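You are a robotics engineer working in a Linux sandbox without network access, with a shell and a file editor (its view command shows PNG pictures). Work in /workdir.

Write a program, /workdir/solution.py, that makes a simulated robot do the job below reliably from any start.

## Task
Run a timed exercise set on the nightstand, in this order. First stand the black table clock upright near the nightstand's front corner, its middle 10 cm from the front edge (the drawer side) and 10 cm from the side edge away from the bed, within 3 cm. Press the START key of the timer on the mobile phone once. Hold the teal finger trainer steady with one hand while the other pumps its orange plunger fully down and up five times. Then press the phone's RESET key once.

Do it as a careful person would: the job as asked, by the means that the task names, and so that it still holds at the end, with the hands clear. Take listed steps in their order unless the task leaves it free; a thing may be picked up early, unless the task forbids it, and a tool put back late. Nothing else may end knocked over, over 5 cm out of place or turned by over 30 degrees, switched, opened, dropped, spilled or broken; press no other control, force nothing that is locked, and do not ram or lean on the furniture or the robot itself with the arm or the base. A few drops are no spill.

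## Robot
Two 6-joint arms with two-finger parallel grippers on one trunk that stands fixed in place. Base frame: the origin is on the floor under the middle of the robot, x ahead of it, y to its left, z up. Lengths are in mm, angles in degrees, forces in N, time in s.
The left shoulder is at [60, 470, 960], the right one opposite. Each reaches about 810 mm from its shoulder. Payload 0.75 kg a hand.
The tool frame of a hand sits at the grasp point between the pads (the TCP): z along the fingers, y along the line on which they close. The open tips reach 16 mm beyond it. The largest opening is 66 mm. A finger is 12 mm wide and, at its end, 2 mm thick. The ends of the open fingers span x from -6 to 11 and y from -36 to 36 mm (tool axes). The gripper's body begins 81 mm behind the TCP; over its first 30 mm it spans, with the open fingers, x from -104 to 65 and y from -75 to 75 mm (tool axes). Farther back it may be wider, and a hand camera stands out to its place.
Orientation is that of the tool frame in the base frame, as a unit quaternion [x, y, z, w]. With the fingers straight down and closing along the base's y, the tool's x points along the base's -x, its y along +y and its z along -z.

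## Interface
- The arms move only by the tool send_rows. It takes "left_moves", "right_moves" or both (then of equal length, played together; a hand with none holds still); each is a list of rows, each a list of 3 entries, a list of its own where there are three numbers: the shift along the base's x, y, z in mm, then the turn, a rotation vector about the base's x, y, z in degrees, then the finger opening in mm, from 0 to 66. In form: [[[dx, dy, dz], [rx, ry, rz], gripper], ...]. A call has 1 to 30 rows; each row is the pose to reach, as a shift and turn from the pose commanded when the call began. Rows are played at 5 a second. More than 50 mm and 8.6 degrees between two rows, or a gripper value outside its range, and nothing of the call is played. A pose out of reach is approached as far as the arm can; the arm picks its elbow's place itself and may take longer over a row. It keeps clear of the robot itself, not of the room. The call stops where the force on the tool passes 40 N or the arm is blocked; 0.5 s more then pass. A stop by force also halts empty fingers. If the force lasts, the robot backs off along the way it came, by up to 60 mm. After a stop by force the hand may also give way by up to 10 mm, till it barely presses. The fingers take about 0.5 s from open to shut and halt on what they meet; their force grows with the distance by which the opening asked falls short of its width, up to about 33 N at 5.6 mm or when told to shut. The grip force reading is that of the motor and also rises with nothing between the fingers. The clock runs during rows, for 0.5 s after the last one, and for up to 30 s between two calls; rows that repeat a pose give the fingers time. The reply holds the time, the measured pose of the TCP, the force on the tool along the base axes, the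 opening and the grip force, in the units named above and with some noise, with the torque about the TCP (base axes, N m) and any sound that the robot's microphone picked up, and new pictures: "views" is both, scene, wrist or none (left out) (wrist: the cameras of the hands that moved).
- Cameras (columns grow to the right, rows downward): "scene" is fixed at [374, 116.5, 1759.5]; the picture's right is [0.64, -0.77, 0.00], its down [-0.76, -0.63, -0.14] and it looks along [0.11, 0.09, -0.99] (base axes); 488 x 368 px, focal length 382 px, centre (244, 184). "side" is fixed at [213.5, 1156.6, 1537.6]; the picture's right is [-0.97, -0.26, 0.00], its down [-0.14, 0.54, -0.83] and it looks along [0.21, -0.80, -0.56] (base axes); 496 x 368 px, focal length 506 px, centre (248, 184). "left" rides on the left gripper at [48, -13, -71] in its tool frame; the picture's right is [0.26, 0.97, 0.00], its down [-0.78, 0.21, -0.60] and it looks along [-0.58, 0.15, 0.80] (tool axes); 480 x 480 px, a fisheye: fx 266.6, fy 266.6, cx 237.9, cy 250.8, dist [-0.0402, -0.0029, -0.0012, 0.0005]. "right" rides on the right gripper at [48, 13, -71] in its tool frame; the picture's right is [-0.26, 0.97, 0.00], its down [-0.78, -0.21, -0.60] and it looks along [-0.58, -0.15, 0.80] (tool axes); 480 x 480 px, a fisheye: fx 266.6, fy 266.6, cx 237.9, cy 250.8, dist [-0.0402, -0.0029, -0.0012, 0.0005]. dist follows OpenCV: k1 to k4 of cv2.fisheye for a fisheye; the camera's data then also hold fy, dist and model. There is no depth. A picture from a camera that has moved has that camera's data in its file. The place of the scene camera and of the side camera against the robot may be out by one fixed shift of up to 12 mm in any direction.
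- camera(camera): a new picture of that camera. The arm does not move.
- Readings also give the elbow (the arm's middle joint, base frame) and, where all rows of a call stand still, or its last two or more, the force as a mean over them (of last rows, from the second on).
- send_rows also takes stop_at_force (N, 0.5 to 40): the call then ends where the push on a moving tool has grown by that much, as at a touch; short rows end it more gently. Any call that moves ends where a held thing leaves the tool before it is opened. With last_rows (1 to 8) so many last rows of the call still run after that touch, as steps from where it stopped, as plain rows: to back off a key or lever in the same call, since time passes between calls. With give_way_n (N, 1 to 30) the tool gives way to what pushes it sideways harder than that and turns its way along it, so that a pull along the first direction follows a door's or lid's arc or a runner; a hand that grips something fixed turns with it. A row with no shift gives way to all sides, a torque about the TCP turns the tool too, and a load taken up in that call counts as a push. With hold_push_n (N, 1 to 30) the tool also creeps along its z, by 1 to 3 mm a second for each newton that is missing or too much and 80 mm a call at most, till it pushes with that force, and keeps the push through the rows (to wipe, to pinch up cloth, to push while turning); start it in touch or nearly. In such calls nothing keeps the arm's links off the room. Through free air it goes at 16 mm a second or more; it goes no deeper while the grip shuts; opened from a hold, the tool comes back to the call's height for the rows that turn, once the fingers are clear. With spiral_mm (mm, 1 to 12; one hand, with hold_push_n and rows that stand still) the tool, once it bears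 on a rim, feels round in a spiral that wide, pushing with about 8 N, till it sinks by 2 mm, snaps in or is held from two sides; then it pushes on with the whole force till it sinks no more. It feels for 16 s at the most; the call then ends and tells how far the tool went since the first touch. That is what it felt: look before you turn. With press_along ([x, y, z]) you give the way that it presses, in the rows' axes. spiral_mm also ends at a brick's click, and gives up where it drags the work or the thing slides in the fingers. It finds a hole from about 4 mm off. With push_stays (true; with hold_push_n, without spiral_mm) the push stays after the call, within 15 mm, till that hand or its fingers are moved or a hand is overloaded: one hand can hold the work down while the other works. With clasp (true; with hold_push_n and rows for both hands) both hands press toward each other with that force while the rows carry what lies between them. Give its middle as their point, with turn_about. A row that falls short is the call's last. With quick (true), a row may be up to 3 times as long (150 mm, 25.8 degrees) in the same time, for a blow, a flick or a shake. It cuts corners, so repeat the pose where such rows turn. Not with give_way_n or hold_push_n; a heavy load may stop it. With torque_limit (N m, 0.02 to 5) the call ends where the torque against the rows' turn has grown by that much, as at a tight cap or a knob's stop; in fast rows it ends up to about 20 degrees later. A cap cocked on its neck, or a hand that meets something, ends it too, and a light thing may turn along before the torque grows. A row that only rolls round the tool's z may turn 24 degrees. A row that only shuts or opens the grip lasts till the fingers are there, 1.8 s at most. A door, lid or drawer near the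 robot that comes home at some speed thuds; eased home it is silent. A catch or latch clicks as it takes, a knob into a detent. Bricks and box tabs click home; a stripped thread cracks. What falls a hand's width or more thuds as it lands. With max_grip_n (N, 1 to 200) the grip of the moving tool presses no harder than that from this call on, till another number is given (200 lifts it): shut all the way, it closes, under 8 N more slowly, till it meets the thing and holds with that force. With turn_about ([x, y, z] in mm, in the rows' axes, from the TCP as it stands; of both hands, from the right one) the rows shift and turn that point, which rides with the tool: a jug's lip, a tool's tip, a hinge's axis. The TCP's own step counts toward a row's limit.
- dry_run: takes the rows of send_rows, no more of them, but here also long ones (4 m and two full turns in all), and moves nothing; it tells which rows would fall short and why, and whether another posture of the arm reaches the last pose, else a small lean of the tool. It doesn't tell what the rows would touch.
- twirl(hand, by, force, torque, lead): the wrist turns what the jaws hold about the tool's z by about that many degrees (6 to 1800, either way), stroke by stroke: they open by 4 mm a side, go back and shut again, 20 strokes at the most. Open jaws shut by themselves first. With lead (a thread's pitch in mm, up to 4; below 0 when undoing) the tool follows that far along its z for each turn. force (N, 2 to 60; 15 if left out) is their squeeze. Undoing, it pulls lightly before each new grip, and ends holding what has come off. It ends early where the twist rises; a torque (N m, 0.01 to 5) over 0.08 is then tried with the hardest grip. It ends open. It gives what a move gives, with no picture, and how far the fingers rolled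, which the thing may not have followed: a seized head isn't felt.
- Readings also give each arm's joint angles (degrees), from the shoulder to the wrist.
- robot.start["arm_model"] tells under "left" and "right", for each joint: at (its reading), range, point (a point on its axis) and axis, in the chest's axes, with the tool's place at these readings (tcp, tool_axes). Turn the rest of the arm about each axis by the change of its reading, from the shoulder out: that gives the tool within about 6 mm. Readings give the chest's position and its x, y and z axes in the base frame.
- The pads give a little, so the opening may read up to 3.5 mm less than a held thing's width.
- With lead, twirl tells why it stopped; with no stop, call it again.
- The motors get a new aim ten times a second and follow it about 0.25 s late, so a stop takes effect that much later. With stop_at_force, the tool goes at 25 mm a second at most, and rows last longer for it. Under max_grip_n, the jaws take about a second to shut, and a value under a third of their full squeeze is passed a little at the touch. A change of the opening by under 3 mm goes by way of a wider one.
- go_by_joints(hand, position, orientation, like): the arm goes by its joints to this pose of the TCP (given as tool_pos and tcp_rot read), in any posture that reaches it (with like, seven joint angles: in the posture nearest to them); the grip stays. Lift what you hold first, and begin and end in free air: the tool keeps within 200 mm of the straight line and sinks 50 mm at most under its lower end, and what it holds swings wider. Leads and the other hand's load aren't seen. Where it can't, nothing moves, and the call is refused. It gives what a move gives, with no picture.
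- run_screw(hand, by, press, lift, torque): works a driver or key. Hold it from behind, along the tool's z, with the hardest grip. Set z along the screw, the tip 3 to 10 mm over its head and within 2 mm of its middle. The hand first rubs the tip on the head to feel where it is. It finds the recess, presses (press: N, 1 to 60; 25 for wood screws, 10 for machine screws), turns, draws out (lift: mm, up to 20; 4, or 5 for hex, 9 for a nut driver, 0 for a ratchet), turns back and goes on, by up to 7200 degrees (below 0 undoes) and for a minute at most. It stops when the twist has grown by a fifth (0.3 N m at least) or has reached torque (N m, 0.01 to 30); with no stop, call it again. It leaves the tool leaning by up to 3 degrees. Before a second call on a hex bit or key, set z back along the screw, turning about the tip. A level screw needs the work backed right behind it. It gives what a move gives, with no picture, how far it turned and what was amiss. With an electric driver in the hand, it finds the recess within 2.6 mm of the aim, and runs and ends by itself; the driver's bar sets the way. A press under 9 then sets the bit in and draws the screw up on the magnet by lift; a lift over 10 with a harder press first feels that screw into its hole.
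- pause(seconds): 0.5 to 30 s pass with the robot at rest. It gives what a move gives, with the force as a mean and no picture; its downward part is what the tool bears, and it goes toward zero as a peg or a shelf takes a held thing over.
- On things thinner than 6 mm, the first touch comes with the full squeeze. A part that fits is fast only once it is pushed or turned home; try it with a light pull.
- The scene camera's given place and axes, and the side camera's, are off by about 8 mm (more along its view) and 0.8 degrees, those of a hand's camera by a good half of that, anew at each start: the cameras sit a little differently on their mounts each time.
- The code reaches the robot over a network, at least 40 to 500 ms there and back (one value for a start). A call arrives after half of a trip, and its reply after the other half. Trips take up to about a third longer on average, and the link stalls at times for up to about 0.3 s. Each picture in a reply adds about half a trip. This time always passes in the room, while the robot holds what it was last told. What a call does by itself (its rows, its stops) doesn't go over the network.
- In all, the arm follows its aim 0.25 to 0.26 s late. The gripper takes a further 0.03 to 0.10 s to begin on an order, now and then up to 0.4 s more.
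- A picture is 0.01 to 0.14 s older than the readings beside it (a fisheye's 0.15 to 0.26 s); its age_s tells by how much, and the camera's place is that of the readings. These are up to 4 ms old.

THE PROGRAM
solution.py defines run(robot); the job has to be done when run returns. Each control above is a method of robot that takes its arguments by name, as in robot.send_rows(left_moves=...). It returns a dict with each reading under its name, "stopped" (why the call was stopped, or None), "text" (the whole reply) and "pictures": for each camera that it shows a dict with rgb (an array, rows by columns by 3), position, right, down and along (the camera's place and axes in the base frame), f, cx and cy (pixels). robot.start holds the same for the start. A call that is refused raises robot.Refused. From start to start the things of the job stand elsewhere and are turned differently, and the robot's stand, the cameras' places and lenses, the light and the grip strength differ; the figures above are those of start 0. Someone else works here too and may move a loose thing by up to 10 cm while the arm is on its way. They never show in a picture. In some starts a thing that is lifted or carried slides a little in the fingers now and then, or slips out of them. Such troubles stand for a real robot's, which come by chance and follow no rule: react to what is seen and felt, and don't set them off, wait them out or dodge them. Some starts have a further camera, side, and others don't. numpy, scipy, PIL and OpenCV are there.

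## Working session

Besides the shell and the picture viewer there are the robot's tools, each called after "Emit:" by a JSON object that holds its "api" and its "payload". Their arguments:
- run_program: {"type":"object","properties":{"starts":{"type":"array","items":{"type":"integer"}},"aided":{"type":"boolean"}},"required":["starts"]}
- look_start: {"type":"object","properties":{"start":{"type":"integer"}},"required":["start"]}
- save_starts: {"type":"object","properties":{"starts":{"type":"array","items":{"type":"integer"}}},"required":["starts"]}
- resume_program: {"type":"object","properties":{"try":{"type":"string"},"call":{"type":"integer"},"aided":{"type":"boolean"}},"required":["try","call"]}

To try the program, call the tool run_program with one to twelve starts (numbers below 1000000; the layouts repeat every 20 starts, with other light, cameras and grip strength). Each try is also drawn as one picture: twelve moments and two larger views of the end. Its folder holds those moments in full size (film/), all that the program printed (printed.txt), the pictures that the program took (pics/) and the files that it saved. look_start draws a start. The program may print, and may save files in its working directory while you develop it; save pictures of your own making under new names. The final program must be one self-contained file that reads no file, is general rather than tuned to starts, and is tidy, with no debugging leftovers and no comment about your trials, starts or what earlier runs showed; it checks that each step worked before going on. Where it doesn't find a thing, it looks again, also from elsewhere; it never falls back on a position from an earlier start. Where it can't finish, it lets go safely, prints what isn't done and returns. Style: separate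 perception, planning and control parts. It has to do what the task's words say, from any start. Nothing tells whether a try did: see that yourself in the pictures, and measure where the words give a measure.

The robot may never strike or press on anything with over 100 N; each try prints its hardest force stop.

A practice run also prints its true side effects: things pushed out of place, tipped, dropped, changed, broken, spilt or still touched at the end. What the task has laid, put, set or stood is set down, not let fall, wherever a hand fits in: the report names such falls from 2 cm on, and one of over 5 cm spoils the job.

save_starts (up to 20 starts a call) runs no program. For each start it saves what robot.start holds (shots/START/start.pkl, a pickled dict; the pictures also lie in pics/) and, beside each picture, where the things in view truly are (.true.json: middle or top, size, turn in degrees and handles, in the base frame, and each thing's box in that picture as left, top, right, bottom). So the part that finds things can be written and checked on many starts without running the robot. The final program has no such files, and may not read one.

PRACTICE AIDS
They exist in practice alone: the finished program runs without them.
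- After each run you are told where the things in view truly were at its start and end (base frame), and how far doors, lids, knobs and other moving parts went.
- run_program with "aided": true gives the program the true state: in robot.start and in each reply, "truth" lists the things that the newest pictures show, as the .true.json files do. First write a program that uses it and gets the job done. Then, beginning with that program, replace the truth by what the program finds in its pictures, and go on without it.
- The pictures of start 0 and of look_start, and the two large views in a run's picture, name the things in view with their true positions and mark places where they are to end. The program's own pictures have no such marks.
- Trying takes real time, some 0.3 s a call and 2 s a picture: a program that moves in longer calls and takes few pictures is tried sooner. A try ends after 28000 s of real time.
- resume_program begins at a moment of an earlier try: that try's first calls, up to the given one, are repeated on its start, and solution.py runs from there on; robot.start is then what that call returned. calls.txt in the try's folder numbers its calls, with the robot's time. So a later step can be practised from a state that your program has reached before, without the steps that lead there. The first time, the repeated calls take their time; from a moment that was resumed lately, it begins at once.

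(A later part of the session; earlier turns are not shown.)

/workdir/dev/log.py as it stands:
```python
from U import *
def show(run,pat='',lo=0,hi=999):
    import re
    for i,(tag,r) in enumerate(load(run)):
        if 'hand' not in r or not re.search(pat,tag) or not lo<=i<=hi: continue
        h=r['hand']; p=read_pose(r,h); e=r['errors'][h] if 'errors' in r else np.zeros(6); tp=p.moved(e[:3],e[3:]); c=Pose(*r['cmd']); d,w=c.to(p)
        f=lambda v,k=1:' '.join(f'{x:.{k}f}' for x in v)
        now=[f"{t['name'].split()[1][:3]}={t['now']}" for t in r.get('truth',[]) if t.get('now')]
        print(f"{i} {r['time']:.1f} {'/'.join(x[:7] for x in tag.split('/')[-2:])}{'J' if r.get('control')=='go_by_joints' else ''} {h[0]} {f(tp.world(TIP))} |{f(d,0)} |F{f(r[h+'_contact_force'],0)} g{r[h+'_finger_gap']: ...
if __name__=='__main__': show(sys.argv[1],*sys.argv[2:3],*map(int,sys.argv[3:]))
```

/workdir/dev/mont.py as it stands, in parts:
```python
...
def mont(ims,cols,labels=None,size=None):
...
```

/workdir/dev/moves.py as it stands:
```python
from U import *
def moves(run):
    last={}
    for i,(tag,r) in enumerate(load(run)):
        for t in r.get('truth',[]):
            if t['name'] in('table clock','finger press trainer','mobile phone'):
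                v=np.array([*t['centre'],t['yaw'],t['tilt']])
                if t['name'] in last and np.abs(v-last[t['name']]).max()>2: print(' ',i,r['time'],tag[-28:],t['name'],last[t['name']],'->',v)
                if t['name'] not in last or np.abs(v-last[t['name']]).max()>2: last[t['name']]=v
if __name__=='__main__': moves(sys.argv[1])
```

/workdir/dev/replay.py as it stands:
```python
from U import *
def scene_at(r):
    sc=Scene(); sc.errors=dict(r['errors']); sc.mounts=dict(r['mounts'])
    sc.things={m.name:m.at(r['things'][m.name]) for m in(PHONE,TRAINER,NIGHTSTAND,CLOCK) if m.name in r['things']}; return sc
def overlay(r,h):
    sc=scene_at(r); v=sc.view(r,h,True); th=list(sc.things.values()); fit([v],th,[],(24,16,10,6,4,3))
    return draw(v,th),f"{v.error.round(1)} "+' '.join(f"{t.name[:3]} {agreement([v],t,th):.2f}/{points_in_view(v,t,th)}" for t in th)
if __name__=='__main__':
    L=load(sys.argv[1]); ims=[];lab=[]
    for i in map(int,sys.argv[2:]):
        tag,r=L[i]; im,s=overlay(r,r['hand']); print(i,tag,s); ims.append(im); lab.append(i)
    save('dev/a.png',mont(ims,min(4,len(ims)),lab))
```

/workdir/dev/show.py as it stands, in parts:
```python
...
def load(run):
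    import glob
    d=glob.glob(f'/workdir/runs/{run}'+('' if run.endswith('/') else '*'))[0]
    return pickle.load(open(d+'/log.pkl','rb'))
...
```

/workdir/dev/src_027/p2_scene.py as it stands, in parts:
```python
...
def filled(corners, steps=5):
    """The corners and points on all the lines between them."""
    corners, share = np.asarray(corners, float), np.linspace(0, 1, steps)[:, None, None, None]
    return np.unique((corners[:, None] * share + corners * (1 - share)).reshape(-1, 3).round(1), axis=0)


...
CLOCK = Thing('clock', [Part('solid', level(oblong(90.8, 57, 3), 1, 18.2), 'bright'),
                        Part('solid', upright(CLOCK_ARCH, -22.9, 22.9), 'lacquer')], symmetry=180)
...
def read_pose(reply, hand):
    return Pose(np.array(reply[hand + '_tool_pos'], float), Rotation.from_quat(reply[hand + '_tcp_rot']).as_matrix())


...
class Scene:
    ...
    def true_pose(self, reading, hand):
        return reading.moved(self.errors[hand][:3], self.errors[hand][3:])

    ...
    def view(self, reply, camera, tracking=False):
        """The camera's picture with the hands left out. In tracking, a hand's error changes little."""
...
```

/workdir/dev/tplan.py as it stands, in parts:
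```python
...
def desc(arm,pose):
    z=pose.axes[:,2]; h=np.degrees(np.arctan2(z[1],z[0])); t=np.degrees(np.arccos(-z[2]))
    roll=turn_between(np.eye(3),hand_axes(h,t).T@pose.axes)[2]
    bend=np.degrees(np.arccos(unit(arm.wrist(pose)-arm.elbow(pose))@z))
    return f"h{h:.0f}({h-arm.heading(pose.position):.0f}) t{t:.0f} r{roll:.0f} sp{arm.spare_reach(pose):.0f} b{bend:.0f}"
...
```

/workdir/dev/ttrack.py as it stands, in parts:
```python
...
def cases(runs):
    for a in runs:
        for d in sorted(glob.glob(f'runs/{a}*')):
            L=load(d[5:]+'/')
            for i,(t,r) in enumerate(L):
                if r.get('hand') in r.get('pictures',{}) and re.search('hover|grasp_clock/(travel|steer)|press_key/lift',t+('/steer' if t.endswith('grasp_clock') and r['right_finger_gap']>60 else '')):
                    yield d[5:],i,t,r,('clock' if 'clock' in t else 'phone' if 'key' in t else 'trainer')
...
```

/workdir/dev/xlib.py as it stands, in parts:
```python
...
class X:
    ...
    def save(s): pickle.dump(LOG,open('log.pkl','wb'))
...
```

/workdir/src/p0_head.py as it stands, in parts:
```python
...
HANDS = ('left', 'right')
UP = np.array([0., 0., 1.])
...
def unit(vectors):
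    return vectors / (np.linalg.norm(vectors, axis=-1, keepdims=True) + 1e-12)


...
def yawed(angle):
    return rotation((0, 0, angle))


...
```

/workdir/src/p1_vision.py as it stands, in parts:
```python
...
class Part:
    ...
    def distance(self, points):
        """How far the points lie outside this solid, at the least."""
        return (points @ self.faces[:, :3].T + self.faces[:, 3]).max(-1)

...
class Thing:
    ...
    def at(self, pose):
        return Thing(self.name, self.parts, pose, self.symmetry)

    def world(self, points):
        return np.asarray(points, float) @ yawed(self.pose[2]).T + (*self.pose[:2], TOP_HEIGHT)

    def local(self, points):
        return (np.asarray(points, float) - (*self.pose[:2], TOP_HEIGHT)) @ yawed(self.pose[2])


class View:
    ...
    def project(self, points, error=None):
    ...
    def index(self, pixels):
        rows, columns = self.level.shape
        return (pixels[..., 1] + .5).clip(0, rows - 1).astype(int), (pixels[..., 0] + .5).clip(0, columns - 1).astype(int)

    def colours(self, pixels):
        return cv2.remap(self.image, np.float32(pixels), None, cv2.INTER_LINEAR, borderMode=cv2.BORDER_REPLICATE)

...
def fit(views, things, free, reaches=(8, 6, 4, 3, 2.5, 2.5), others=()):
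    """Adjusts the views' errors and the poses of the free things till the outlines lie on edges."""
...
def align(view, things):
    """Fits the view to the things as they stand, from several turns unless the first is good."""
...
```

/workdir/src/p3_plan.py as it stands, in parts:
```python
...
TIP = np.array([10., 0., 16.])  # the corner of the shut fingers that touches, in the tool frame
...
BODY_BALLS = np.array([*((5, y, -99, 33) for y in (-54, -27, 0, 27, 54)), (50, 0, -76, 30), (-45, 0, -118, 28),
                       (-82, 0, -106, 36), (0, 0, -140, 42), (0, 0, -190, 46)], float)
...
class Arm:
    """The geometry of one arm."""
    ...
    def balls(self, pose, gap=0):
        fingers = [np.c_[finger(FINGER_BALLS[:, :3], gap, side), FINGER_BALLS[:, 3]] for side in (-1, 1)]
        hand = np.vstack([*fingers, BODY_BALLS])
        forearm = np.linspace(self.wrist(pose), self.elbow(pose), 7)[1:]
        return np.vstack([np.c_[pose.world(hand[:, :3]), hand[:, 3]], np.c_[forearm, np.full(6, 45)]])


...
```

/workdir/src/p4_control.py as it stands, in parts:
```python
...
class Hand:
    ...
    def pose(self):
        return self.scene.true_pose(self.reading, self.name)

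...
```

```bash
cd /workdir && python dev/rep.py 028; python dev/moves.py 028_start15/; python dev/moves.py 028_start24/
```

```text
028_start12/ maxF 39@sink 
  START clicks 1+0 park 0.0 at[-2.1 -0.2 -0.4] 7s nudges 0 sunk 0.3 key 0.8->1.0 bar False 
  RESET clicks 1+0 park 3.0 at[-2.9  0.8 -0.3] 13s nudges 0 sunk 0.4 key 0.7->1.0 bar True 
  pump 10.6 10.7 -0 9.8 9.9 -0 9 9.8 9.7 13.7 14.7 15 -0 13.8 13.9 -0 13.6 13.9 -0 bottom 782.7 holdFz 1..16 z 769 done 102s 
  ! 69 exercise/pump/sink/swing stopped in row 2 (left hand): the force on the tool passed its limit at 40 N (th None 
028_start15/ maxF 38@exerc 
  START clicks 1+0 park 0.9 at[-1.5  0.6 -0.1] 6s nudges 0 sunk 0.3 key 0.8->1.0 bar False 
  RESET clicks 1+0 park 0.8 at[-1.  -1.  -0.1] 10s nudges 0 sunk 0.3 key 0.7->1.0 bar True 
  pump 15 15 -0 15 -0 15 -0 13.3 15 15 -0 15 -0 bottom 784.6 holdFz 15..19 z 769 done 37s
028_start21/ maxF 31@bear 
  START clicks 1+0 park -0.5 at[-0.8  1.  -1. ] 6s nudges 0 sunk 0.4 key 0.7->1.0 bar False 
  RESET clicks 1+0 park 1.6 at[-2.1 -1.7 -0.7] 12s nudges 0 sunk 0.6 key 0.6->1.0 bar True 
  pump 15 15 -0 14.8 15 -0 15 -0 15 -0 15 -0 bottom 782.5 holdFz 15..18 z 769 done 34s
028_start22/ maxF 25@sink 
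  START clicks 1+0 park 0.3 at[-2.6 -0.9 -0.6] 7s nudges 0 sunk 0.5 key 0.7->1.0 bar False 
  RESET clicks 1+0 park 1.4 at[-1.  -0.1 -0.2] 11s nudges 0 sunk 0.3 key 0.6->1.0 bar True 
  pump 15 15 -0 15 -0 15 -0 15 -0 15 -0 bottom 783.6 holdFz 12..15 z 771 done 32s
028_start23/ maxF 30@trave 
  START clicks 1+0 park 2.6 at[-1.1 -1.6 -0.3] 13s nudges 0 sunk 0.6 key 0.8->1.0 bar None 
  RESET clicks 1+0 park 0.2 at[-2.3  0.1 -0.6] 11s nudges 0 sunk 0.3 key 0.7->1.0 bar True 
  pump 15 15 -0 15 -0 15 -0 15 -0 15 -0 bottom 784.9 holdFz 18..21 z 768 done 35s
028_start24/ maxF 24@aim 
  START clicks 1+0 park 1.0 at[-1.   1.6 -0.2] 7s nudges 0 sunk 0.5 key 0.8->1.0 bar False 
  RESET clicks 1+0 park 0.3 at[-1.1 -0.4 -0.4] 6s nudges 0 sunk 0.3 key 0.8->1.0 bar True 
  pump 14.8 15 -0 15 -0 15 -0 15 -0 14.9 -0 bottom 783.3 holdFz 13..15 z 770 done 34s 
  ! 20 e_clock/carry_clock/lift/swing stopped in row 7 (right hand): the held thing left the tool; the commanded pose  None 
028_start25/ maxF 34@sink 
  START clicks 1+0 park -0.1 at[-4.2 -1.  -0.1] 0s nudges 0 sunk 0.3 key 0.7->1.0 bar False 
  RESET clicks 1+0 park 0.3 at[-2.9 -0.7 -0.2] 2s nudges 0 sunk 0.3 key 0.8->1.0 bar True 
  pump 13.8 15 15 -0 15 -0 15 -0 15 -0 15 -0 bottom 784.1 holdFz 12..13 z 769 done 36s
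028_start26/ maxF 29@sink 
  START clicks 1+0 park 2.1 at[-2.1  0.2  0.1] 9s nudges 0 sunk 0.2 key 0.8->1.0 bar False 
  RESET clicks 1+0 park 2.8 at[-1.  -0.2  0.4] 16s nudges 0 sunk 0.4 key 0.7->1.0 bar True 
  pump 15 15 -0 15 -0 15 -0 15 -0 15 -0 bottom 785.2 holdFz 13..15 z 769 done 31s
028_start27/ maxF 24@sink 
  START clicks 1+0 park 1.0 at[-2.9 -0.5 -0. ] 6s nudges 0 sunk 0.3 key 0.8->1.0 bar False 
  RESET clicks 1+0 park 0.1 at[-2.5  0.2 -0.5] 6s nudges 0 sunk 0.4 key 0.7->1.0 bar True 
  pump 15 15 -0 15 -0 15 -0 15 -0 15 -0 bottom 784.5 holdFz 11..13 z 769 done 34s
028_start28/ maxF 31@exerc 
  START clicks 1+0 park 2.4 at[-4.2  0.3 -0.4] 12s nudges 0 sunk 0.4 key 0.7->1.0 bar False 
  RESET clicks 1+0 park 1.1 at[-1.9  0.6 -1. ] 9s nudges 0 sunk 0.3 key 0.8->1.0 bar True 
  pump 14.1 15 15 -0 15 -0 15 -0 15 -0 15 -0 bottom 783.0 holdFz 11..13 z 768 done 32s
  21 42.5 clock/carry_clock/lift/swing table clock [ 556.    8.  802. -149.    0.] -> [ 565.   18.  877. -149.    6.]
  22 43.8 clock/carry_clock/lift/swing table clock [ 565.   18.  877. -149.    6.] -> [ 567.   20.  891. -149.    7.]
  23 46.9 move_clock/carry_clock table clock [ 567.   20.  891. -149.    7.] -> [ 376.  178.  926. -128.   13.]
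  24 49.5 move_clock/carry_clock table clock [ 376.  178.  926. -128.   13.] -> [ 371.  169.  833. -127.    5.]
  25 52.5 ock/release_clock/bear/swing table clock [ 371.  169.  833. -127.    5.] -> [ 370.  164.  804. -127.    3.]
  26 54.2 move_clock/release_clock table clock [ 370.  164.  804. -127.    3.] -> [ 371.  165.  802. -127.    0.]
  39 80.9 prepare_exercise/hover finger press trainer [460.  50. 752. -34.   0.] -> [482.  11. 752. -34.   0.]
  40 82.2 look_around/travel finger press trainer [482.  11. 752. -34.   0.] -> [496. -14. 752. -40.   0.]
  20 38.9 clock/carry_clock/lift/swing table clock [ 521.  -42.  802. -149.    0.] -> [ 530.  -27.  802. -145.    0.]
  43 76.9 clock/carry_clock/lift/swing table clock [ 530.  -27.  802. -145.    0.] -> [ 539.  -17.  881. -145.    6.]
  44 78.0 clock/carry_clock/lift/swing table clock [ 539.  -17.  881. -145.    6.] -> [ 539.  -16.  889. -145.    7.]
  45 81.2 move_clock/carry_clock table clock [ 539.  -16.  889. -145.    7.] -> [ 382.  183.  917. -137.    8.]
  46 83.5 move_clock/carry_clock table clock [ 382.  183.  917. -137.    8.] -> [ 378.  174.  829. -137.    2.]
  47 86.2 ock/release_clock/bear/swing table clock [ 378.  174.  829. -137.    2.] -> [ 377.  172.  803. -137.    1.]
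```

```bash
cd /workdir && python dev/log.py 028_start15/ '' 36 52 | cut -c1-125; echo; python dev/log.py 028_start12/ '' 52 104 | cut -c1-125; echo;  python dev/log.py 028_start24/ '' 17 26 | cut -c1-145
```

```text
36 74.9 hover/travelJ r 430.6 -77.3 948.7 |-2 1 -3 |F4 2 7 g66    
37 76.8 hover/travel r 431.2 -78.3 945.9 |-1 -0 -5 |F-1 -0 1 g0    P
38 79.1 prepare/hover r 454.6 -15.3 828.8 |-5 -6 -10 |F-12 -11 5 g0    P
39 80.9 prepare/hover r 466.3 8.9 799.6 |-3 -7 -9 |F-14 -13 7 g0    P
40 82.2 look_ar/travelJ l 287.6 368.4 1044.9 |-1 1 -5 |F0 3 -2 g66    
41 83.6 look_ar/travel l 287.7 368.4 1045.1 |-1 1 -5 |F1 3 -2 g66    
42 85.6 travel/withdra r 443.5 -57.9 930.6 |2 1 -21 |F14 10 -3 g0    
43 87.5 look_ar/travelJ r 336.2 -86.2 1036.4 |2 1 -23 |F-0 -1 -9 g0    
44 89.3 look_ar/travel r 335.0 -86.1 1038.6 |1 1 -21 |F4 4 -2 g66    
49 100.7 hover/travelJ r 453.8 -137.3 949.7 |-1 1 -2 |F3 2 6 g66    
50 102.3 hover/travel r 453.7 -137.6 948.2 |-1 1 -3 |F3 3 5 g0    P
51 104.6 prepare/hover r 486.5 -78.2 830.5 |-4 -5 -9 |F-13 -10 5 g0    P
52 106.4 prepare/hover r 499.5 -54.2 798.9 |-4 -5 -10 |F-14 -11 5 g0    P

52 123.1 creep/wait l 564.4 138.4 745.8 |-2 2 -7 |F-4 3 5 g0  sta=1.0   
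53 124.9 lift/swing l 571.7 133.5 781.0 |-8 6 -33 |F14 -8 -7 g0    P
55 128.8 bear/swing r 467.5 41.0 769.2 |2 2 11 |F-11 -12 17 g0    
56 130.9 travel/withdra l 527.8 162.1 926.9 |2 -1 -24 |F17 -11 -2 g0    
57 133.8 hover/travelJ l 470.2 110.9 943.1 |-1 3 -9 |F-19 12 -5 g0    
58 135.2 hover/travel l 470.1 110.7 943.3 |-2 2 -9 |F-15 9 -3 g0    P
59 137.8 exercis/hover l 463.5 75.4 833.8 |-2 5 -6 |F-13 10 3 g0    P
60 139.7 aim/steer l 465.9 70.1 833.3 |-2 5 -6 |F-17 15 0 g0    P
61 142.1 exercis/pump l 458.6 75.1 787.5 |6 -2 21 |F-11 12 22 g0  plu=10.6   
62 143.5 sink/swing l 458.7 75.1 787.3 |8 -3 27 |F-8 11 26 g0  plu=10.7   
63 145.3 lift/swing l 464.9 70.4 819.4 |-4 6 -30 |F14 -11 -6 g0    
64 147.2 exercis/pump l 458.8 73.6 788.3 |8 -5 26 |F-10 10 26 g0  plu=9.8   
65 148.7 sink/swing l 458.8 73.6 787.9 |9 -6 32 |F-15 15 31 g0  plu=9.9   
66 150.5 lift/swing l 463.8 69.1 820.2 |-5 5 -30 |F13 -10 -6 g0    
67 152.5 exercis/pump l 458.0 73.1 789.0 |8 -6 31 |F-12 13 28 g0  plu=9.0   
68 153.9 sink/swing l 458.1 73.3 787.9 |10 -7 36 |F-15 17 32 g0  plu=9.8   
69 155.5 sink/swing l 458.4 73.3 789.1 |12 -8 43 |F-0 2 5 g1  plu=9.7 stopped in row 2 (left hand): the force on the tool pas
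70 157.8 travel/withdra l 474.9 104.1 932.7 |1 -4 -19 |F-1 -0 -9 g0    
71 160.4 look_ar/travelJ l 290.3 368.4 1045.3 |1 -0 -4 |F10 -1 8 g0    
72 162.4 look_ar/travel l 291.0 368.9 1046.2 |1 0 -3 |F11 -2 6 g66    
73 164.8 travel/withdra r 447.4 -37.3 954.4 |8 9 3 |F13 11 -2 g0    
74 166.9 look_ar/travelJ r 336.8 -85.1 1040.3 |3 2 -19 |F5 6 -3 g0    
75 168.9 look_ar/travel r 336.3 -85.8 1040.3 |2 1 -19 |F6 7 1 g66    
80 181.2 hover/travelJ r 437.4 -48.3 948.5 |-2 1 -3 |F2 1 5 g66    
81 183.2 hover/travel r 437.8 -48.6 947.5 |-2 1 -4 |F2 2 6 g0    P
82 185.8 prepare/hover r 462.0 17.7 829.4 |-4 -3 -10 |F-10 -10 4 g0    P
83 188.0 prepare/hover r 472.9 41.8 798.3 |-3 -4 -11 |F-13 -13 5 g0    P
84 190.3 aim/steer r 475.7 45.0 799.0 |-2 -4 -11 |F-15 -14 4 g0    P
86 194.7 bear/swing r 470.3 40.9 768.8 |2 1 11 |F-12 -12 15 g0    
87 197.4 hover/travelJ l 471.3 112.6 944.2 |-2 3 -8 |F-18 11 -4 g66    
88 199.2 hover/travel l 471.4 111.7 943.9 |-2 2 -8 |F-9 6 -1 g0    P
89 201.7 exercis/hover l 464.2 76.8 831.0 |-2 5 -8 |F-16 13 3 g0    P
90 203.9 exercis/pump l 458.1 79.4 784.5 |6 -3 16 |F-5 6 16 g0  plu=13.7   
91 205.3 sink/swing l 458.2 79.5 783.2 |8 -4 20 |F-2 4 18 g0  plu=14.7   
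92 206.8 sink/swing l 458.4 79.5 782.7 |10 -5 26 |F-14 12 22 g0  plu=15.0   
93 208.6 lift/swing l 462.7 74.2 816.4 |-4 4 -29 |F15 -12 -6 g0    
94 210.6 exercis/pump l 457.2 78.0 784.4 |8 -6 26 |F-14 12 24 g0  plu=13.8   
95 212.2 sink/swing l 457.3 78.0 784.2 |10 -8 31 |F1 2 30 g0  plu=13.9   
96 213.9 lift/swing l 462.6 75.1 814.9 |-5 5 -32 |F4 -3 -7 g0    
97 215.9 exercis/pump l 457.5 78.7 784.7 |9 -7 30 |F-12 12 25 g0  plu=13.6   
98 217.5 sink/swing l 457.6 78.7 784.2 |11 -8 35 |F-14 15 30 g0  plu=13.9   
99 219.4 lift/swing l 462.8 75.9 817.7 |-5 6 -29 |F10 -7 -6 g0    
100 221.2 exercis/withdra l 470.2 100.5 926.4 |-2 -1 -25 |F13 -10 -3 g0    
101 223.8 travel/withdra r 442.1 -45.8 928.2 |-0 1 -23 |F14 11 -3 g0    
102 225.8 exercis/travelJ r 336.0 -86.2 1037.1 |2 1 -22 |F1 0 -8 g0    
103 227.2 exercis/travel r 336.0 -86.3 1038.7 |2 1 -20 |F4 4 -4 g0    
104 230.5 hover/travelJ l 524.0 189.0 926.4 |-1 -1 -24 |F18 -12 -1 g0    

17 31.7 move_cl/grasp_c r 470.1 -72.1 853.2 |-4 -3 -7 |F-8 -10 6 g65    P
18 34.1 move_cl/grasp_c r 533.2 -32.9 818.1 |-4 -3 -8 |F-11 -9 6 g65    
19 36.2 move_cl/grasp_c r 534.4 -32.9 818.1 |-3 -3 -8 |F-9 -9 6 g48    P
20 38.9 lift/swing r 543.3 -22.2 909.8 |-3 -2 -37 |F-1 -2 1 g0  stopped in row 7 (right hand): the held thing left the tool; the commanded pose i
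21 40.8 move_cl/release r 543.3 -22.2 909.8 |0 0 0 |F-0 -1 0 g66    P
22 41.7 look_ar/travelJ l 289.2 368.6 1043.9 |0 0 -6 |F6 -0 2 g66    
23 43.0 look_ar/travel l 289.0 368.6 1044.2 |0 0 -5 |F8 -2 2 g66    
24 45.5 look_ar/travelJ r 337.1 -85.6 1035.6 |2 2 -24 |F2 2 -9 g66    
25 46.8 look_ar/travel r 337.0 -85.7 1037.1 |2 2 -22 |F4 6 -4 g66    
```

```bash
cd /workdir && python dev/replay.py 028_start15/ 38 39; python - <<'E'
import sys; sys.path.insert(0,'dev')
from replay import *
L=load('028_start15/')
for i in range(36,56):
    t,r=L[i]; tr=[x for x in r.get('truth',[]) if 'finger press' in x['name']]
    print(i,r['time'],t[-25:],[(x['centre'],x['yaw']) for x in tr], r['things'].get('trainer'))
E
```

```text
38 prepare_exercise/hover [-7.1  5.3 -3.5 -3.4 -7.3  7.3] pho 0.81/90 tra 0.65/172 nig 0.67/43 clo 0.81/118
39 prepare_exercise/hover [-8.4  6.5 -4.  -3.2 -7.2  7.1] pho 0.81/87 tra 0.04/214 nig 0.65/43 clo 0.82/96
36 74.9 are_exercise/hover/travel [([460.0, 50.0, 752.0], -34.0)] [462.1   48.64 145.81]
37 76.8 are_exercise/hover/travel [([460.0, 50.0, 752.0], -34.0)] [462.1   48.64 145.81]
38 79.1 prepare_exercise/hover [([460.0, 50.0, 752.0], -34.0)] [462.2   47.99 146.03]
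39 80.9 prepare_exercise/hover [([482.0, 11.0, 752.0], -34.0)] [462.1   48.46 146.01]
40 82.2 look_around/travel [([496.0, -14.0, 752.0], -40.0)] [462.1   48.46 146.01]
41 83.6 look_around/travel [([496.0, -14.0, 752.0], -40.0)] [462.1   48.46 146.01]
42 85.6 ok_around/travel/withdraw [([496.0, -14.0, 752.0], -40.0)] [462.1   48.46 146.01]
43 87.5 look_around/travel [([496.0, -14.0, 752.0], -40.0)] [462.1   48.46 146.01]
44 89.3 look_around/travel [([496.0, -14.0, 752.0], -40.0)] [462.1   48.46 146.01]
45 89.3 look_around [([496.0, -14.0, 752.0], -40.0)] [462.1   48.46 146.01]
46 89.3 look_around [([496.0, -14.0, 752.0], -40.0)] [462.1   48.46 146.01]
47 89.3 look_around [([496.0, -14.0, 752.0], -40.0)] [462.1   48.46 146.01]
48 89.3 look_around [([496.0, -14.0, 752.0], -40.0)] [462.1   48.46 146.01]
49 100.7 are_exercise/hover/travel [([496.0, -14.0, 752.0], -40.0)] [498.17 -16.25 139.62]
50 102.3 are_exercise/hover/travel [([496.0, -14.0, 752.0], -40.0)] [498.17 -16.25 139.62]
51 104.6 prepare_exercise/hover [([496.0, -14.0, 752.0], -40.0)] [498.13 -16.33 140.55]
52 106.4 prepare_exercise/hover [([496.0, -14.0, 752.0], -40.0)] [498.61 -16.28 140.9 ]
53 108.0 repare_exercise/aim/steer [([496.0, -14.0, 752.0], -40.0)] [499.07 -16.38 141.1 ]
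54 110.8 press_key/hover/travel [([496.0, -14.0, 752.0], -40.0)] [499.09 -16.37 141.1 ]
55 112.4 press_key/hover/travel [([496.0, -14.0, 752.0], -40.0)] [499.09 -16.37 141.1 ]
```

View /workdir/dev/a.png

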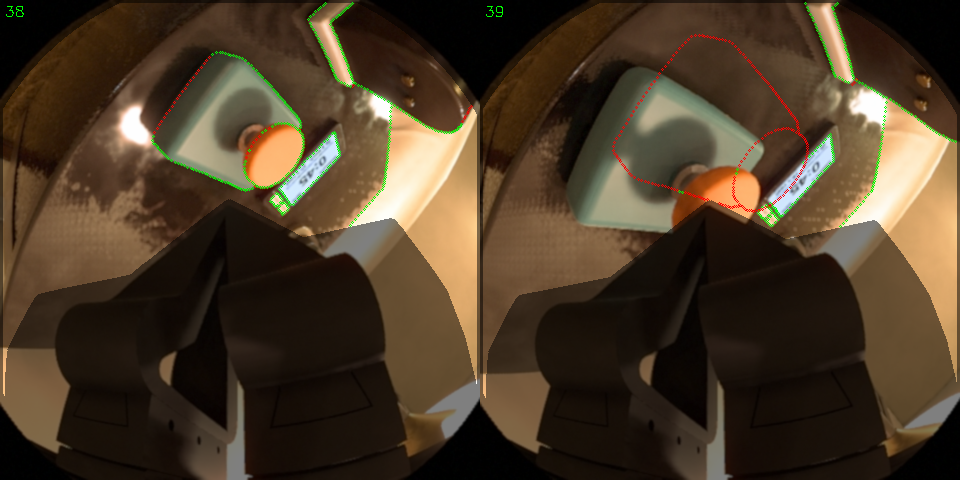

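View /workdir/runs/028_start15/film.png

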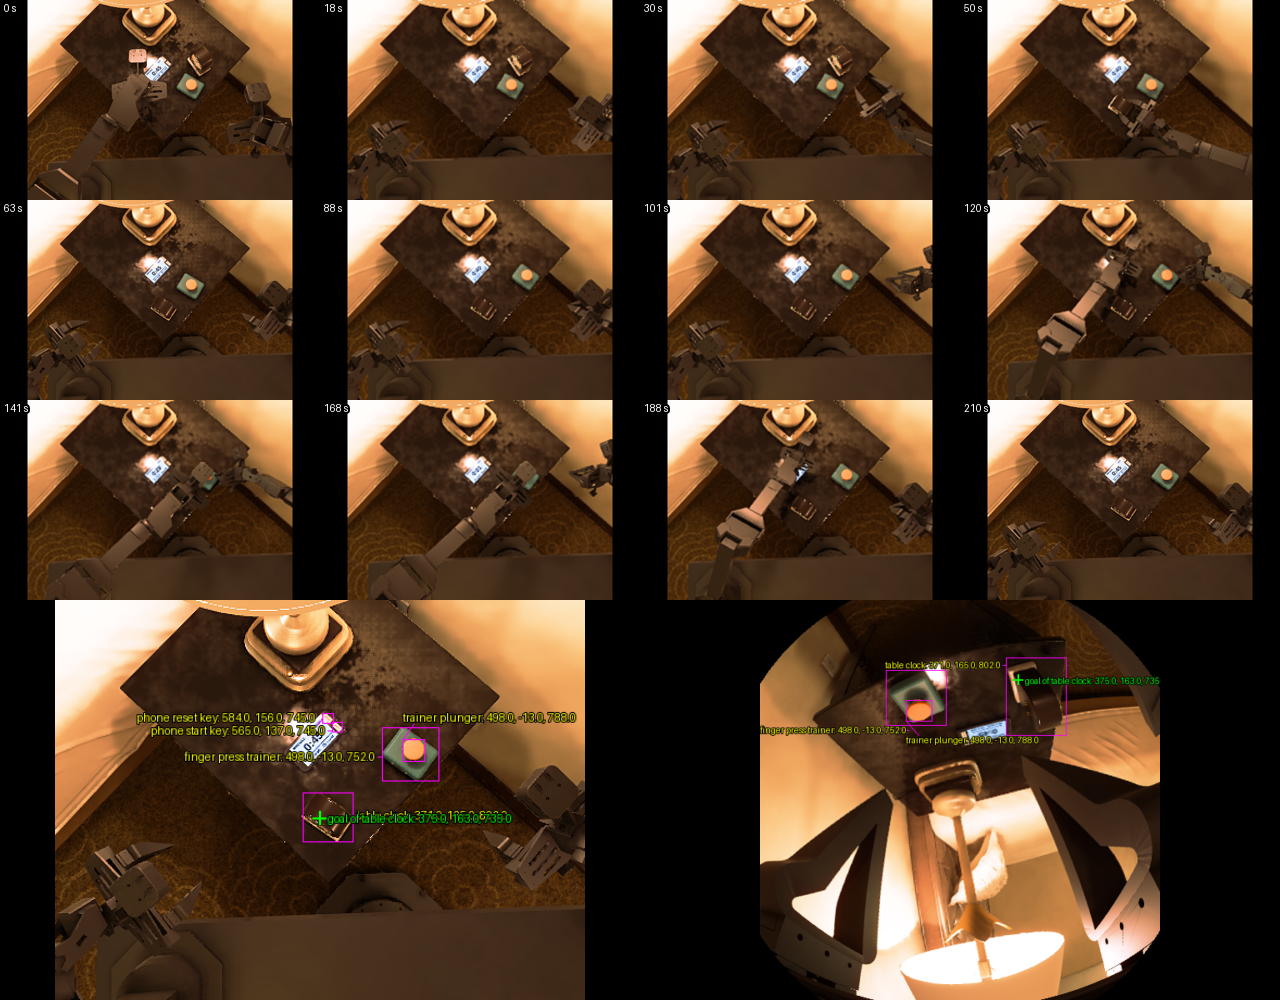

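```bash
cd /workdir && cat > dev/tblock.py <<'E'
from replay import *
from tplan import desc
L=load(sys.argv[1]); start=L[0][1]; arms={h:Arm(start,h) for h in HANDS}
for i in map(int,sys.argv[2:]):
    t,r=L[i]; sc=scene_at(r); P={h:sc.true_pose(read_pose(r,h),h) for h in HANDS}; B={h:arms[h].balls(P[h]) for h in HANDS}
    d=cdist(B['left'][:,:3],B['right'][:,:3])-B['left'][:,3:]-B['right'][:,3]; k=np.unravel_index(d.argmin(),d.shape)
    c=np.min([p.distance(sc.things['clock'].local(B['left'][:,:3]))-B['left'][:,3] for p in CLOCK.parts],0)
    print(i,t[-20:],'L',desc(arms['left'],P['left']),'R',desc(arms['right'],P['right']),f"mutual {d.min():.0f} {k} clock {c.min():.0f} ball {c.argmin()}",'Rtip',P['right'].world(TIP),'RF',r['right_contact_force'],'LT',r['left_wrist_torque'],[ (x['centre'],x['yaw'],x.get('tilt')) for x in r.get('truth',[]) if 'clock' in x['name']])
print({h:sc.errors[h] for h in HANDS},sc.things['clock'].pose)
E
python dev/tblock.py 028_start12/ 55 60 61 62 63 64 65 68 69 90 92 94 95 98; python dev/tblock.py 028_start15/ 39 40 41 | cut -c1-220; ls runs/028_start12/film
```

```text
55 exercise/bear/swing L h-33(-0) t29 r0 sp89 b31 R h70(20) t39 r50 sp72 b27 mutual 59 (np.int64(8), np.int64(12)) clock 42 ball 13 Rtip [467.48  40.97 769.2 ] RF [-10.8, -11.8, 17.3] LT [0.16, 0.27, 0.03] [([375.0, 159.0, 802.0], -139.0, 0)]
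60 exercise/aim/steer L h-97(-52) t25 r58 sp86 b56 R h70(20) t39 r50 sp71 b27 mutual 18 (np.int64(6), np.int64(12)) clock 34 ball 8 Rtip [468.17  41.41 769.32] RF [-6.8, -8.2, 15.5] LT [-0.25, -0.29, 0.16] [([375.0, 159.0, 802.0], -139.0, 0)]
61 exercise/pump L h-106(-61) t23 r48 sp83 b57 R h70(20) t39 r50 sp71 b27 mutual 15 (np.int64(6), np.int64(6)) clock 2 ball 8 Rtip [468.37  41.41 769.32] RF [-7.2, -6.3, 15.0] LT [0.44, 0.28, -0.14] [([375.0, 159.0, 803.0], -139.0, 0)]
62 cise/pump/sink/swing L h-106(-61) t23 r48 sp83 b57 R h70(20) t39 r50 sp71 b27 mutual 15 (np.int64(6), np.int64(6)) clock 2 ball 8 Rtip [468.47  41.4  769.22] RF [-5.4, -7.0, 15.5] LT [0.82, 0.44, -0.29] [([375.0, 159.0, 803.0], -139.0, 0)]
63 cise/pump/lift/swing L h-100(-55) t24 r55 sp83 b57 R h70(20) t39 r50 sp71 b27 mutual 20 (np.int64(7), np.int64(12)) clock 24 ball 8 Rtip [468.38  41.63 769.33] RF [-6.7, -7.9, 15.9] LT [0.23, 0.2, -0.11] [([375.0, 159.0, 802.0], -139.0, 0)]
64 exercise/pump L h-106(-61) t23 r48 sp81 b57 R h70(20) t40 r50 sp71 b27 mutual 14 (np.int64(6), np.int64(6)) clock 2 ball 8 Rtip [468.6   41.55 769.23] RF [-4.8, -5.2, 14.3] LT [0.92, 0.49, -0.25] [([375.0, 159.0, 803.0], -139.0, 0)]
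65 cise/pump/sink/swing L h-106(-61) t22 r48 sp82 b57 R h70(20) t40 r50 sp71 b27 mutual 14 (np.int64(6), np.int64(6)) clock 1 ball 8 Rtip [468.7   41.65 769.23] RF [-5.6, -5.6, 14.5] LT [1.04, 0.65, -0.22] [([375.0, 159.0, 803.0], -139.0, 0)]
68 cise/pump/sink/swing L h-107(-62) t23 r47 sp81 b57 R h70(19) t40 r50 sp71 b27 mutual 14 (np.int64(6), np.int64(6)) clock 1 ball 8 Rtip [469.1   41.87 769.14] RF [-6.3, -3.7, 13.9] LT [1.06, 0.81, -0.26] [([375.0, 159.0, 803.0], -139.0, 0)]
69 cise/pump/sink/swing L h-107(-62) t23 r47 sp81 b58 R h70(19) t40 r50 sp71 b27 mutual 14 (np.int64(6), np.int64(6)) clock 2 ball 8 Rtip [469.44  41.88 769.53] RF [-2.2, -2.3, 0.7] LT [-0.05, -0.27, 0.15] [([375.0, 158.0, 802.0], -139.0, 0)]
90 exercise/pump L h-107(-62) t23 r47 sp85 b56 R h71(21) t39 r50 sp68 b29 mutual 19 (np.int64(6), np.int64(6)) clock 3 ball 8 Rtip [470.67  41.23 768.94] RF [-7.6, -8.1, 14.1] LT [0.17, 0.24, -0.18] [([375.0, 158.0, 802.0], -139.0, 0)]
92 cise/pump/sink/swing L h-107(-63) t23 r47 sp85 b56 R h71(21) t39 r50 sp68 b29 mutual 19 (np.int64(6), np.int64(6)) clock 2 ball 8 Rtip [470.77  41.23 768.84] RF [-7.4, -7.8, 13.4] LT [-0.21, -0.3, 0.18] [([375.0, 158.0, 802.0], -139.0, 0)]
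94 exercise/pump L h-108(-63) t23 r47 sp84 b57 R h71(21) t39 r50 sp68 b28 mutual 18 (np.int64(6), np.int64(6)) clock 2 ball 8 Rtip [471.    41.48 769.16] RF [-4.8, -5.5, 14.0] LT [0.49, 0.16, -0.12] [([375.0, 158.0, 802.0], -139.0, 0)]
95 cise/pump/sink/swing L h-108(-63) t23 r47 sp84 b57 R h71(21) t39 r50 sp68 b28 mutual 18 (np.int64(6), np.int64(6)) clock 2 ball 8 Rtip [471.1   41.48 769.16] RF [-5.0, -5.0, 12.6] LT [1.36, 1.2, -0.62] [([375.0, 158.0, 802.0], -140.0, 0)]
98 cise/pump/sink/swing L h-107(-62) t23 r47 sp85 b56 R h71(21) t39 r50 sp68 b28 mutual 18 (np.int64(6), np.int64(6)) clock 2 ball 8 Rtip [471.2   41.68 769.16] RF [-2.8, -5.2, 13.8] LT [0.71, 0.42, -0.18] [([375.0, 158.0, 802.0], -140.0, 0)]
{'left': array([-0.65,  3.95, -0.13,  0.32,  3.35, -2.04]), 'right': array([-9.58,  8.58, -5.22, -3.84, -4.09,  3.91])} [373.21 155.91  41.28]
39 epare_exercise/hover L h-47(-23) t43 r11 sp324 b62 R h69(20) t41 r48 sp102 b24 mutual 393 (np.int64(0), np.int64(12)) clock 204 ball 0 Rtip [466.28   8.9  799.57] RF [-13.8, -12.7, 6.9] LT [0.0, 0.01, -0.02] [([371.0,
40 look_around/travel L h-47(-23) t43 r11 sp324 b62 R h69(20) t41 r48 sp102 b24 mutual 393 (np.int64(0), np.int64(12)) clock 204 ball 0 Rtip [466.38   9.2  799.37] RF [-12.9, -10.3, 5.2] LT [-0.06, 0.2, -0.19] [([371.0, 
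41 look_around/travel L h-47(-23) t43 r11 sp324 b62 R h69(20) t41 r48 sp102 b24 mutual 393 (np.int64(0), np.int64(12)) clock 204 ball 0 Rtip [466.58   9.4  799.47] RF [-10.2, -9.1, 4.8] LT [-0.05, 0.18, -0.19] [([371.0, 
{'left': array([-1.66, -1.81, -4.6 ,  1.78,  1.06,  0.15]), 'right': array([-7.47,  5.65, -3.5 , -3.43, -7.33,  7.21])} [371.38 163.27  53.38]
00_0s.png
01_20s.png
02_41s.png
03_60s.png
04_74s.png
05_99s.png
06_131s.png
07_155s.png
08_181s.png
09_214s.png
10_252s.png
11_280s.png
```

```bash
cd /workdir && cat > dev/t.py <<'E'
from replay import *
L=load('028_start12/')
for i in (61,62,65,68,90,92,95,98):
    t,r=L[i]; sc=scene_at(r); P=sc.true_pose(read_pose(r,'left'),'left')
    ck=CLOCK.at((375,158.5,41)); pts=ck.world(filled(CLOCK.parts[1].corners,9)); loc=P.local(pts)
    b=BODY_BALLS[0]; d=np.linalg.norm(loc-b[:3],axis=1); k=d.argmin()
    print(i,loc[k],round(d[k]),ck.local(pts[k]),'up in tool',UP@P.axes, [x['now'] for x in r['truth'] if 'plunger' in x['name']])
E
python dev/t.py; python - <<'E'
from PIL import Image
im=Image.open('/workdir/runs/028_start12/film/07_155s.png'); print(im.size)
a=Image.open('/workdir/start0/pics/000_side.png').convert('RGB'); b=Image.open('/workdir/start0/pics/000_scene.png').convert('RGB')
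o=Image.new('RGB',(1500,740)); o.paste(im.resize((im.width*2,im.height*2),Image.LANCZOS).crop((150,100,750,736)),(0,0)); o.paste(a.resize((992,736),Image.LANCZOS).crop((50,0,950,736)),(600,0)); o.save('/workdir/dev/a.png')
E
```

```text
61 [-15.79 -74.02 -72.79] 39 [ 29.3 -22.9 120.1] up in tool [-0.26  0.28 -0.92] [10.6]
62 [-15.76 -74.03 -72.98] 39 [ 29.3 -22.9 120.1] up in tool [-0.26  0.28 -0.92] [10.7]
65 [-14.92 -75.57 -72.89] 39 [ 29.3 -22.9 120.1] up in tool [-0.26  0.28 -0.92] [9.9]
68 [-14.58 -75.64 -72.9 ] 39 [ 29.3 -22.9 120.1] up in tool [-0.26  0.28 -0.92] [9.8]
90 [-16.68 -69.89 -73.21] 37 [ 30.2 -22.9 119.1] up in tool [-0.26  0.28 -0.92] [13.7]
92 [-17.91 -69.44 -74.68] 37 [ 30.2 -22.9 119.1] up in tool [-0.26  0.28 -0.92] [15.0]
95 [-16.33 -70.71 -73.89] 37 [ 30.2 -22.9 119.1] up in tool [-0.27  0.28 -0.92] [13.9]
98 [-16.36 -70.04 -73.85] 37 [ 30.2 -22.9 119.1] up in tool [-0.27  0.28 -0.92] [13.9]
(640, 400)
```

View /workdir/dev/a.png

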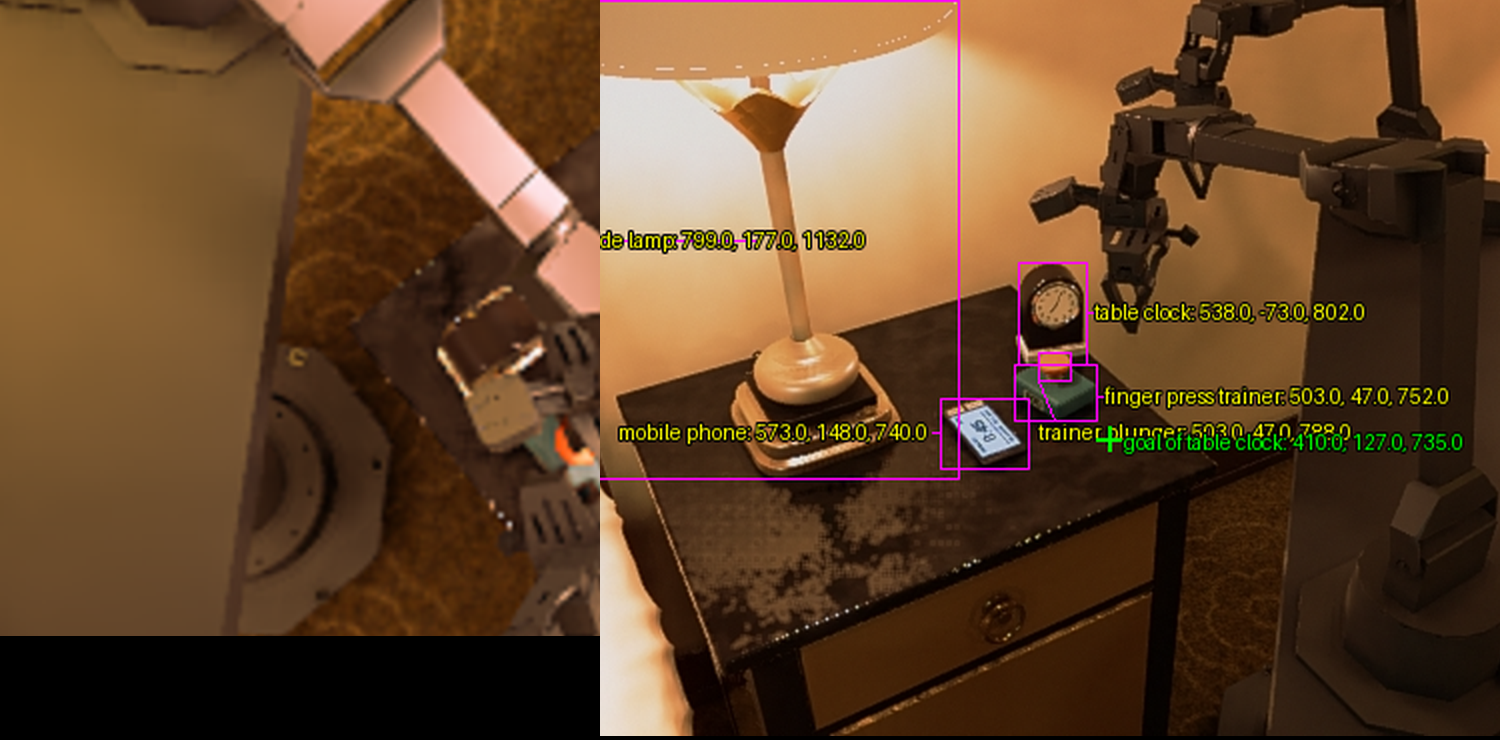

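```bash
cd /workdir && cat > dev/counter.py <<'E'
from replay import *
def faces(run):
    """Rectified side faces of the trainer after the last stroke, best view for each."""
    L=load(run); last=max([i for i,(t,r) in enumerate(L) if 'pump' in t] or [0]); out={}
    for i,(t,r) in enumerate(L):
        if i<=last: continue
        for c in r.get('pictures',{}):
            sc=scene_at(r if 'trainer' in r['things'] else L[last][1]); v=sc.view(r,c,c in HANDS); th=list(sc.things.values()); tr=sc.things['trainer']
            for s in (-1,1):
                n=yawed(tr.pose[2])@(s,0,0); mid=tr.world((37*s,0,18)); e=v.pose()[0]-mid; q=unit(e)@n*v.focal/np.linalg.norm(e)
                if q>out.get(s,(0.1,))[0] and v.usable[v.index(v.project(mid))]: out[s]=(q,v,th,tr)
    ims=[]
    for s,(q,v,th,tr) in out.items():
        align(v,th); fit([v],th,[tr],(6,4,3))
        y,z=np.meshgrid(np.arange(-30,30,.4)*s,np.arange(38,-2,-.4)); im=v.colours(v.project(tr.world(np.stack([0*y+37*s,y,z],-1))))
        ims.append((255*((im-im.min())/(np.percentile(im,99)-im.min())).clip(0,1)**.7).astype(np.uint8))
    return ims
if __name__=='__main__':
    ims=[];lab=[]
    for a in sys.argv[1:]:
        for d in sorted(glob.glob(f'runs/{a}*')):
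            for im in faces(d[5:]+'/'): ims.append(im); lab.append(d.split('start')[1])
    save('dev/a.png',mont(ims,6,lab))
E
python dev/counter.py 028; cat > dev/t.py <<'E'
from replay import *
for d in sorted(glob.glob('runs/02[678]*')):
    try: L=load(d[5:]+'/')
    except Exception: continue
    P=[np.linalg.norm(r['left_wrist_torque']) for t,r in L if 'pump' in t and 'lift' not in t]
    H=[np.linalg.norm(r['right_wrist_torque']) for t,r in L if 'pump' in t]
    if P: print(d[5:],f"{max(P):.2f}/{max(H):.2f}",end='; ')
E
python dev/t.py
```

```text
026_start1 0.47/0.36; 026_start19 0.55/0.39; 026_start2 0.47/0.21; 026_start3 0.50/0.39; 026_start5 0.43/0.24; 027_start10 0.41/0.24; 027_start11 0.52/0.38; 027_start13 0.46/0.18; 027_start14 0.42/0.36; 027_start4 0.42/0.38; 027_start6 0.41/0.29; 027_start7 0.59/0.28; 027_start8 0.39/0.16; 027_start9 0.44/0.23; 028_start12 1.92/0.34; 028_start15 0.35/0.36; 028_start21 0.31/0.47; 028_start22 0.52/0.17; 028_start23 0.48/0.28; 028_start24 0.40/0.23; 028_start25 0.42/0.18; 028_start26 0.47/0.36; 028_start27 0.46/0.25; 028_start28 0.33/0.17; 
```

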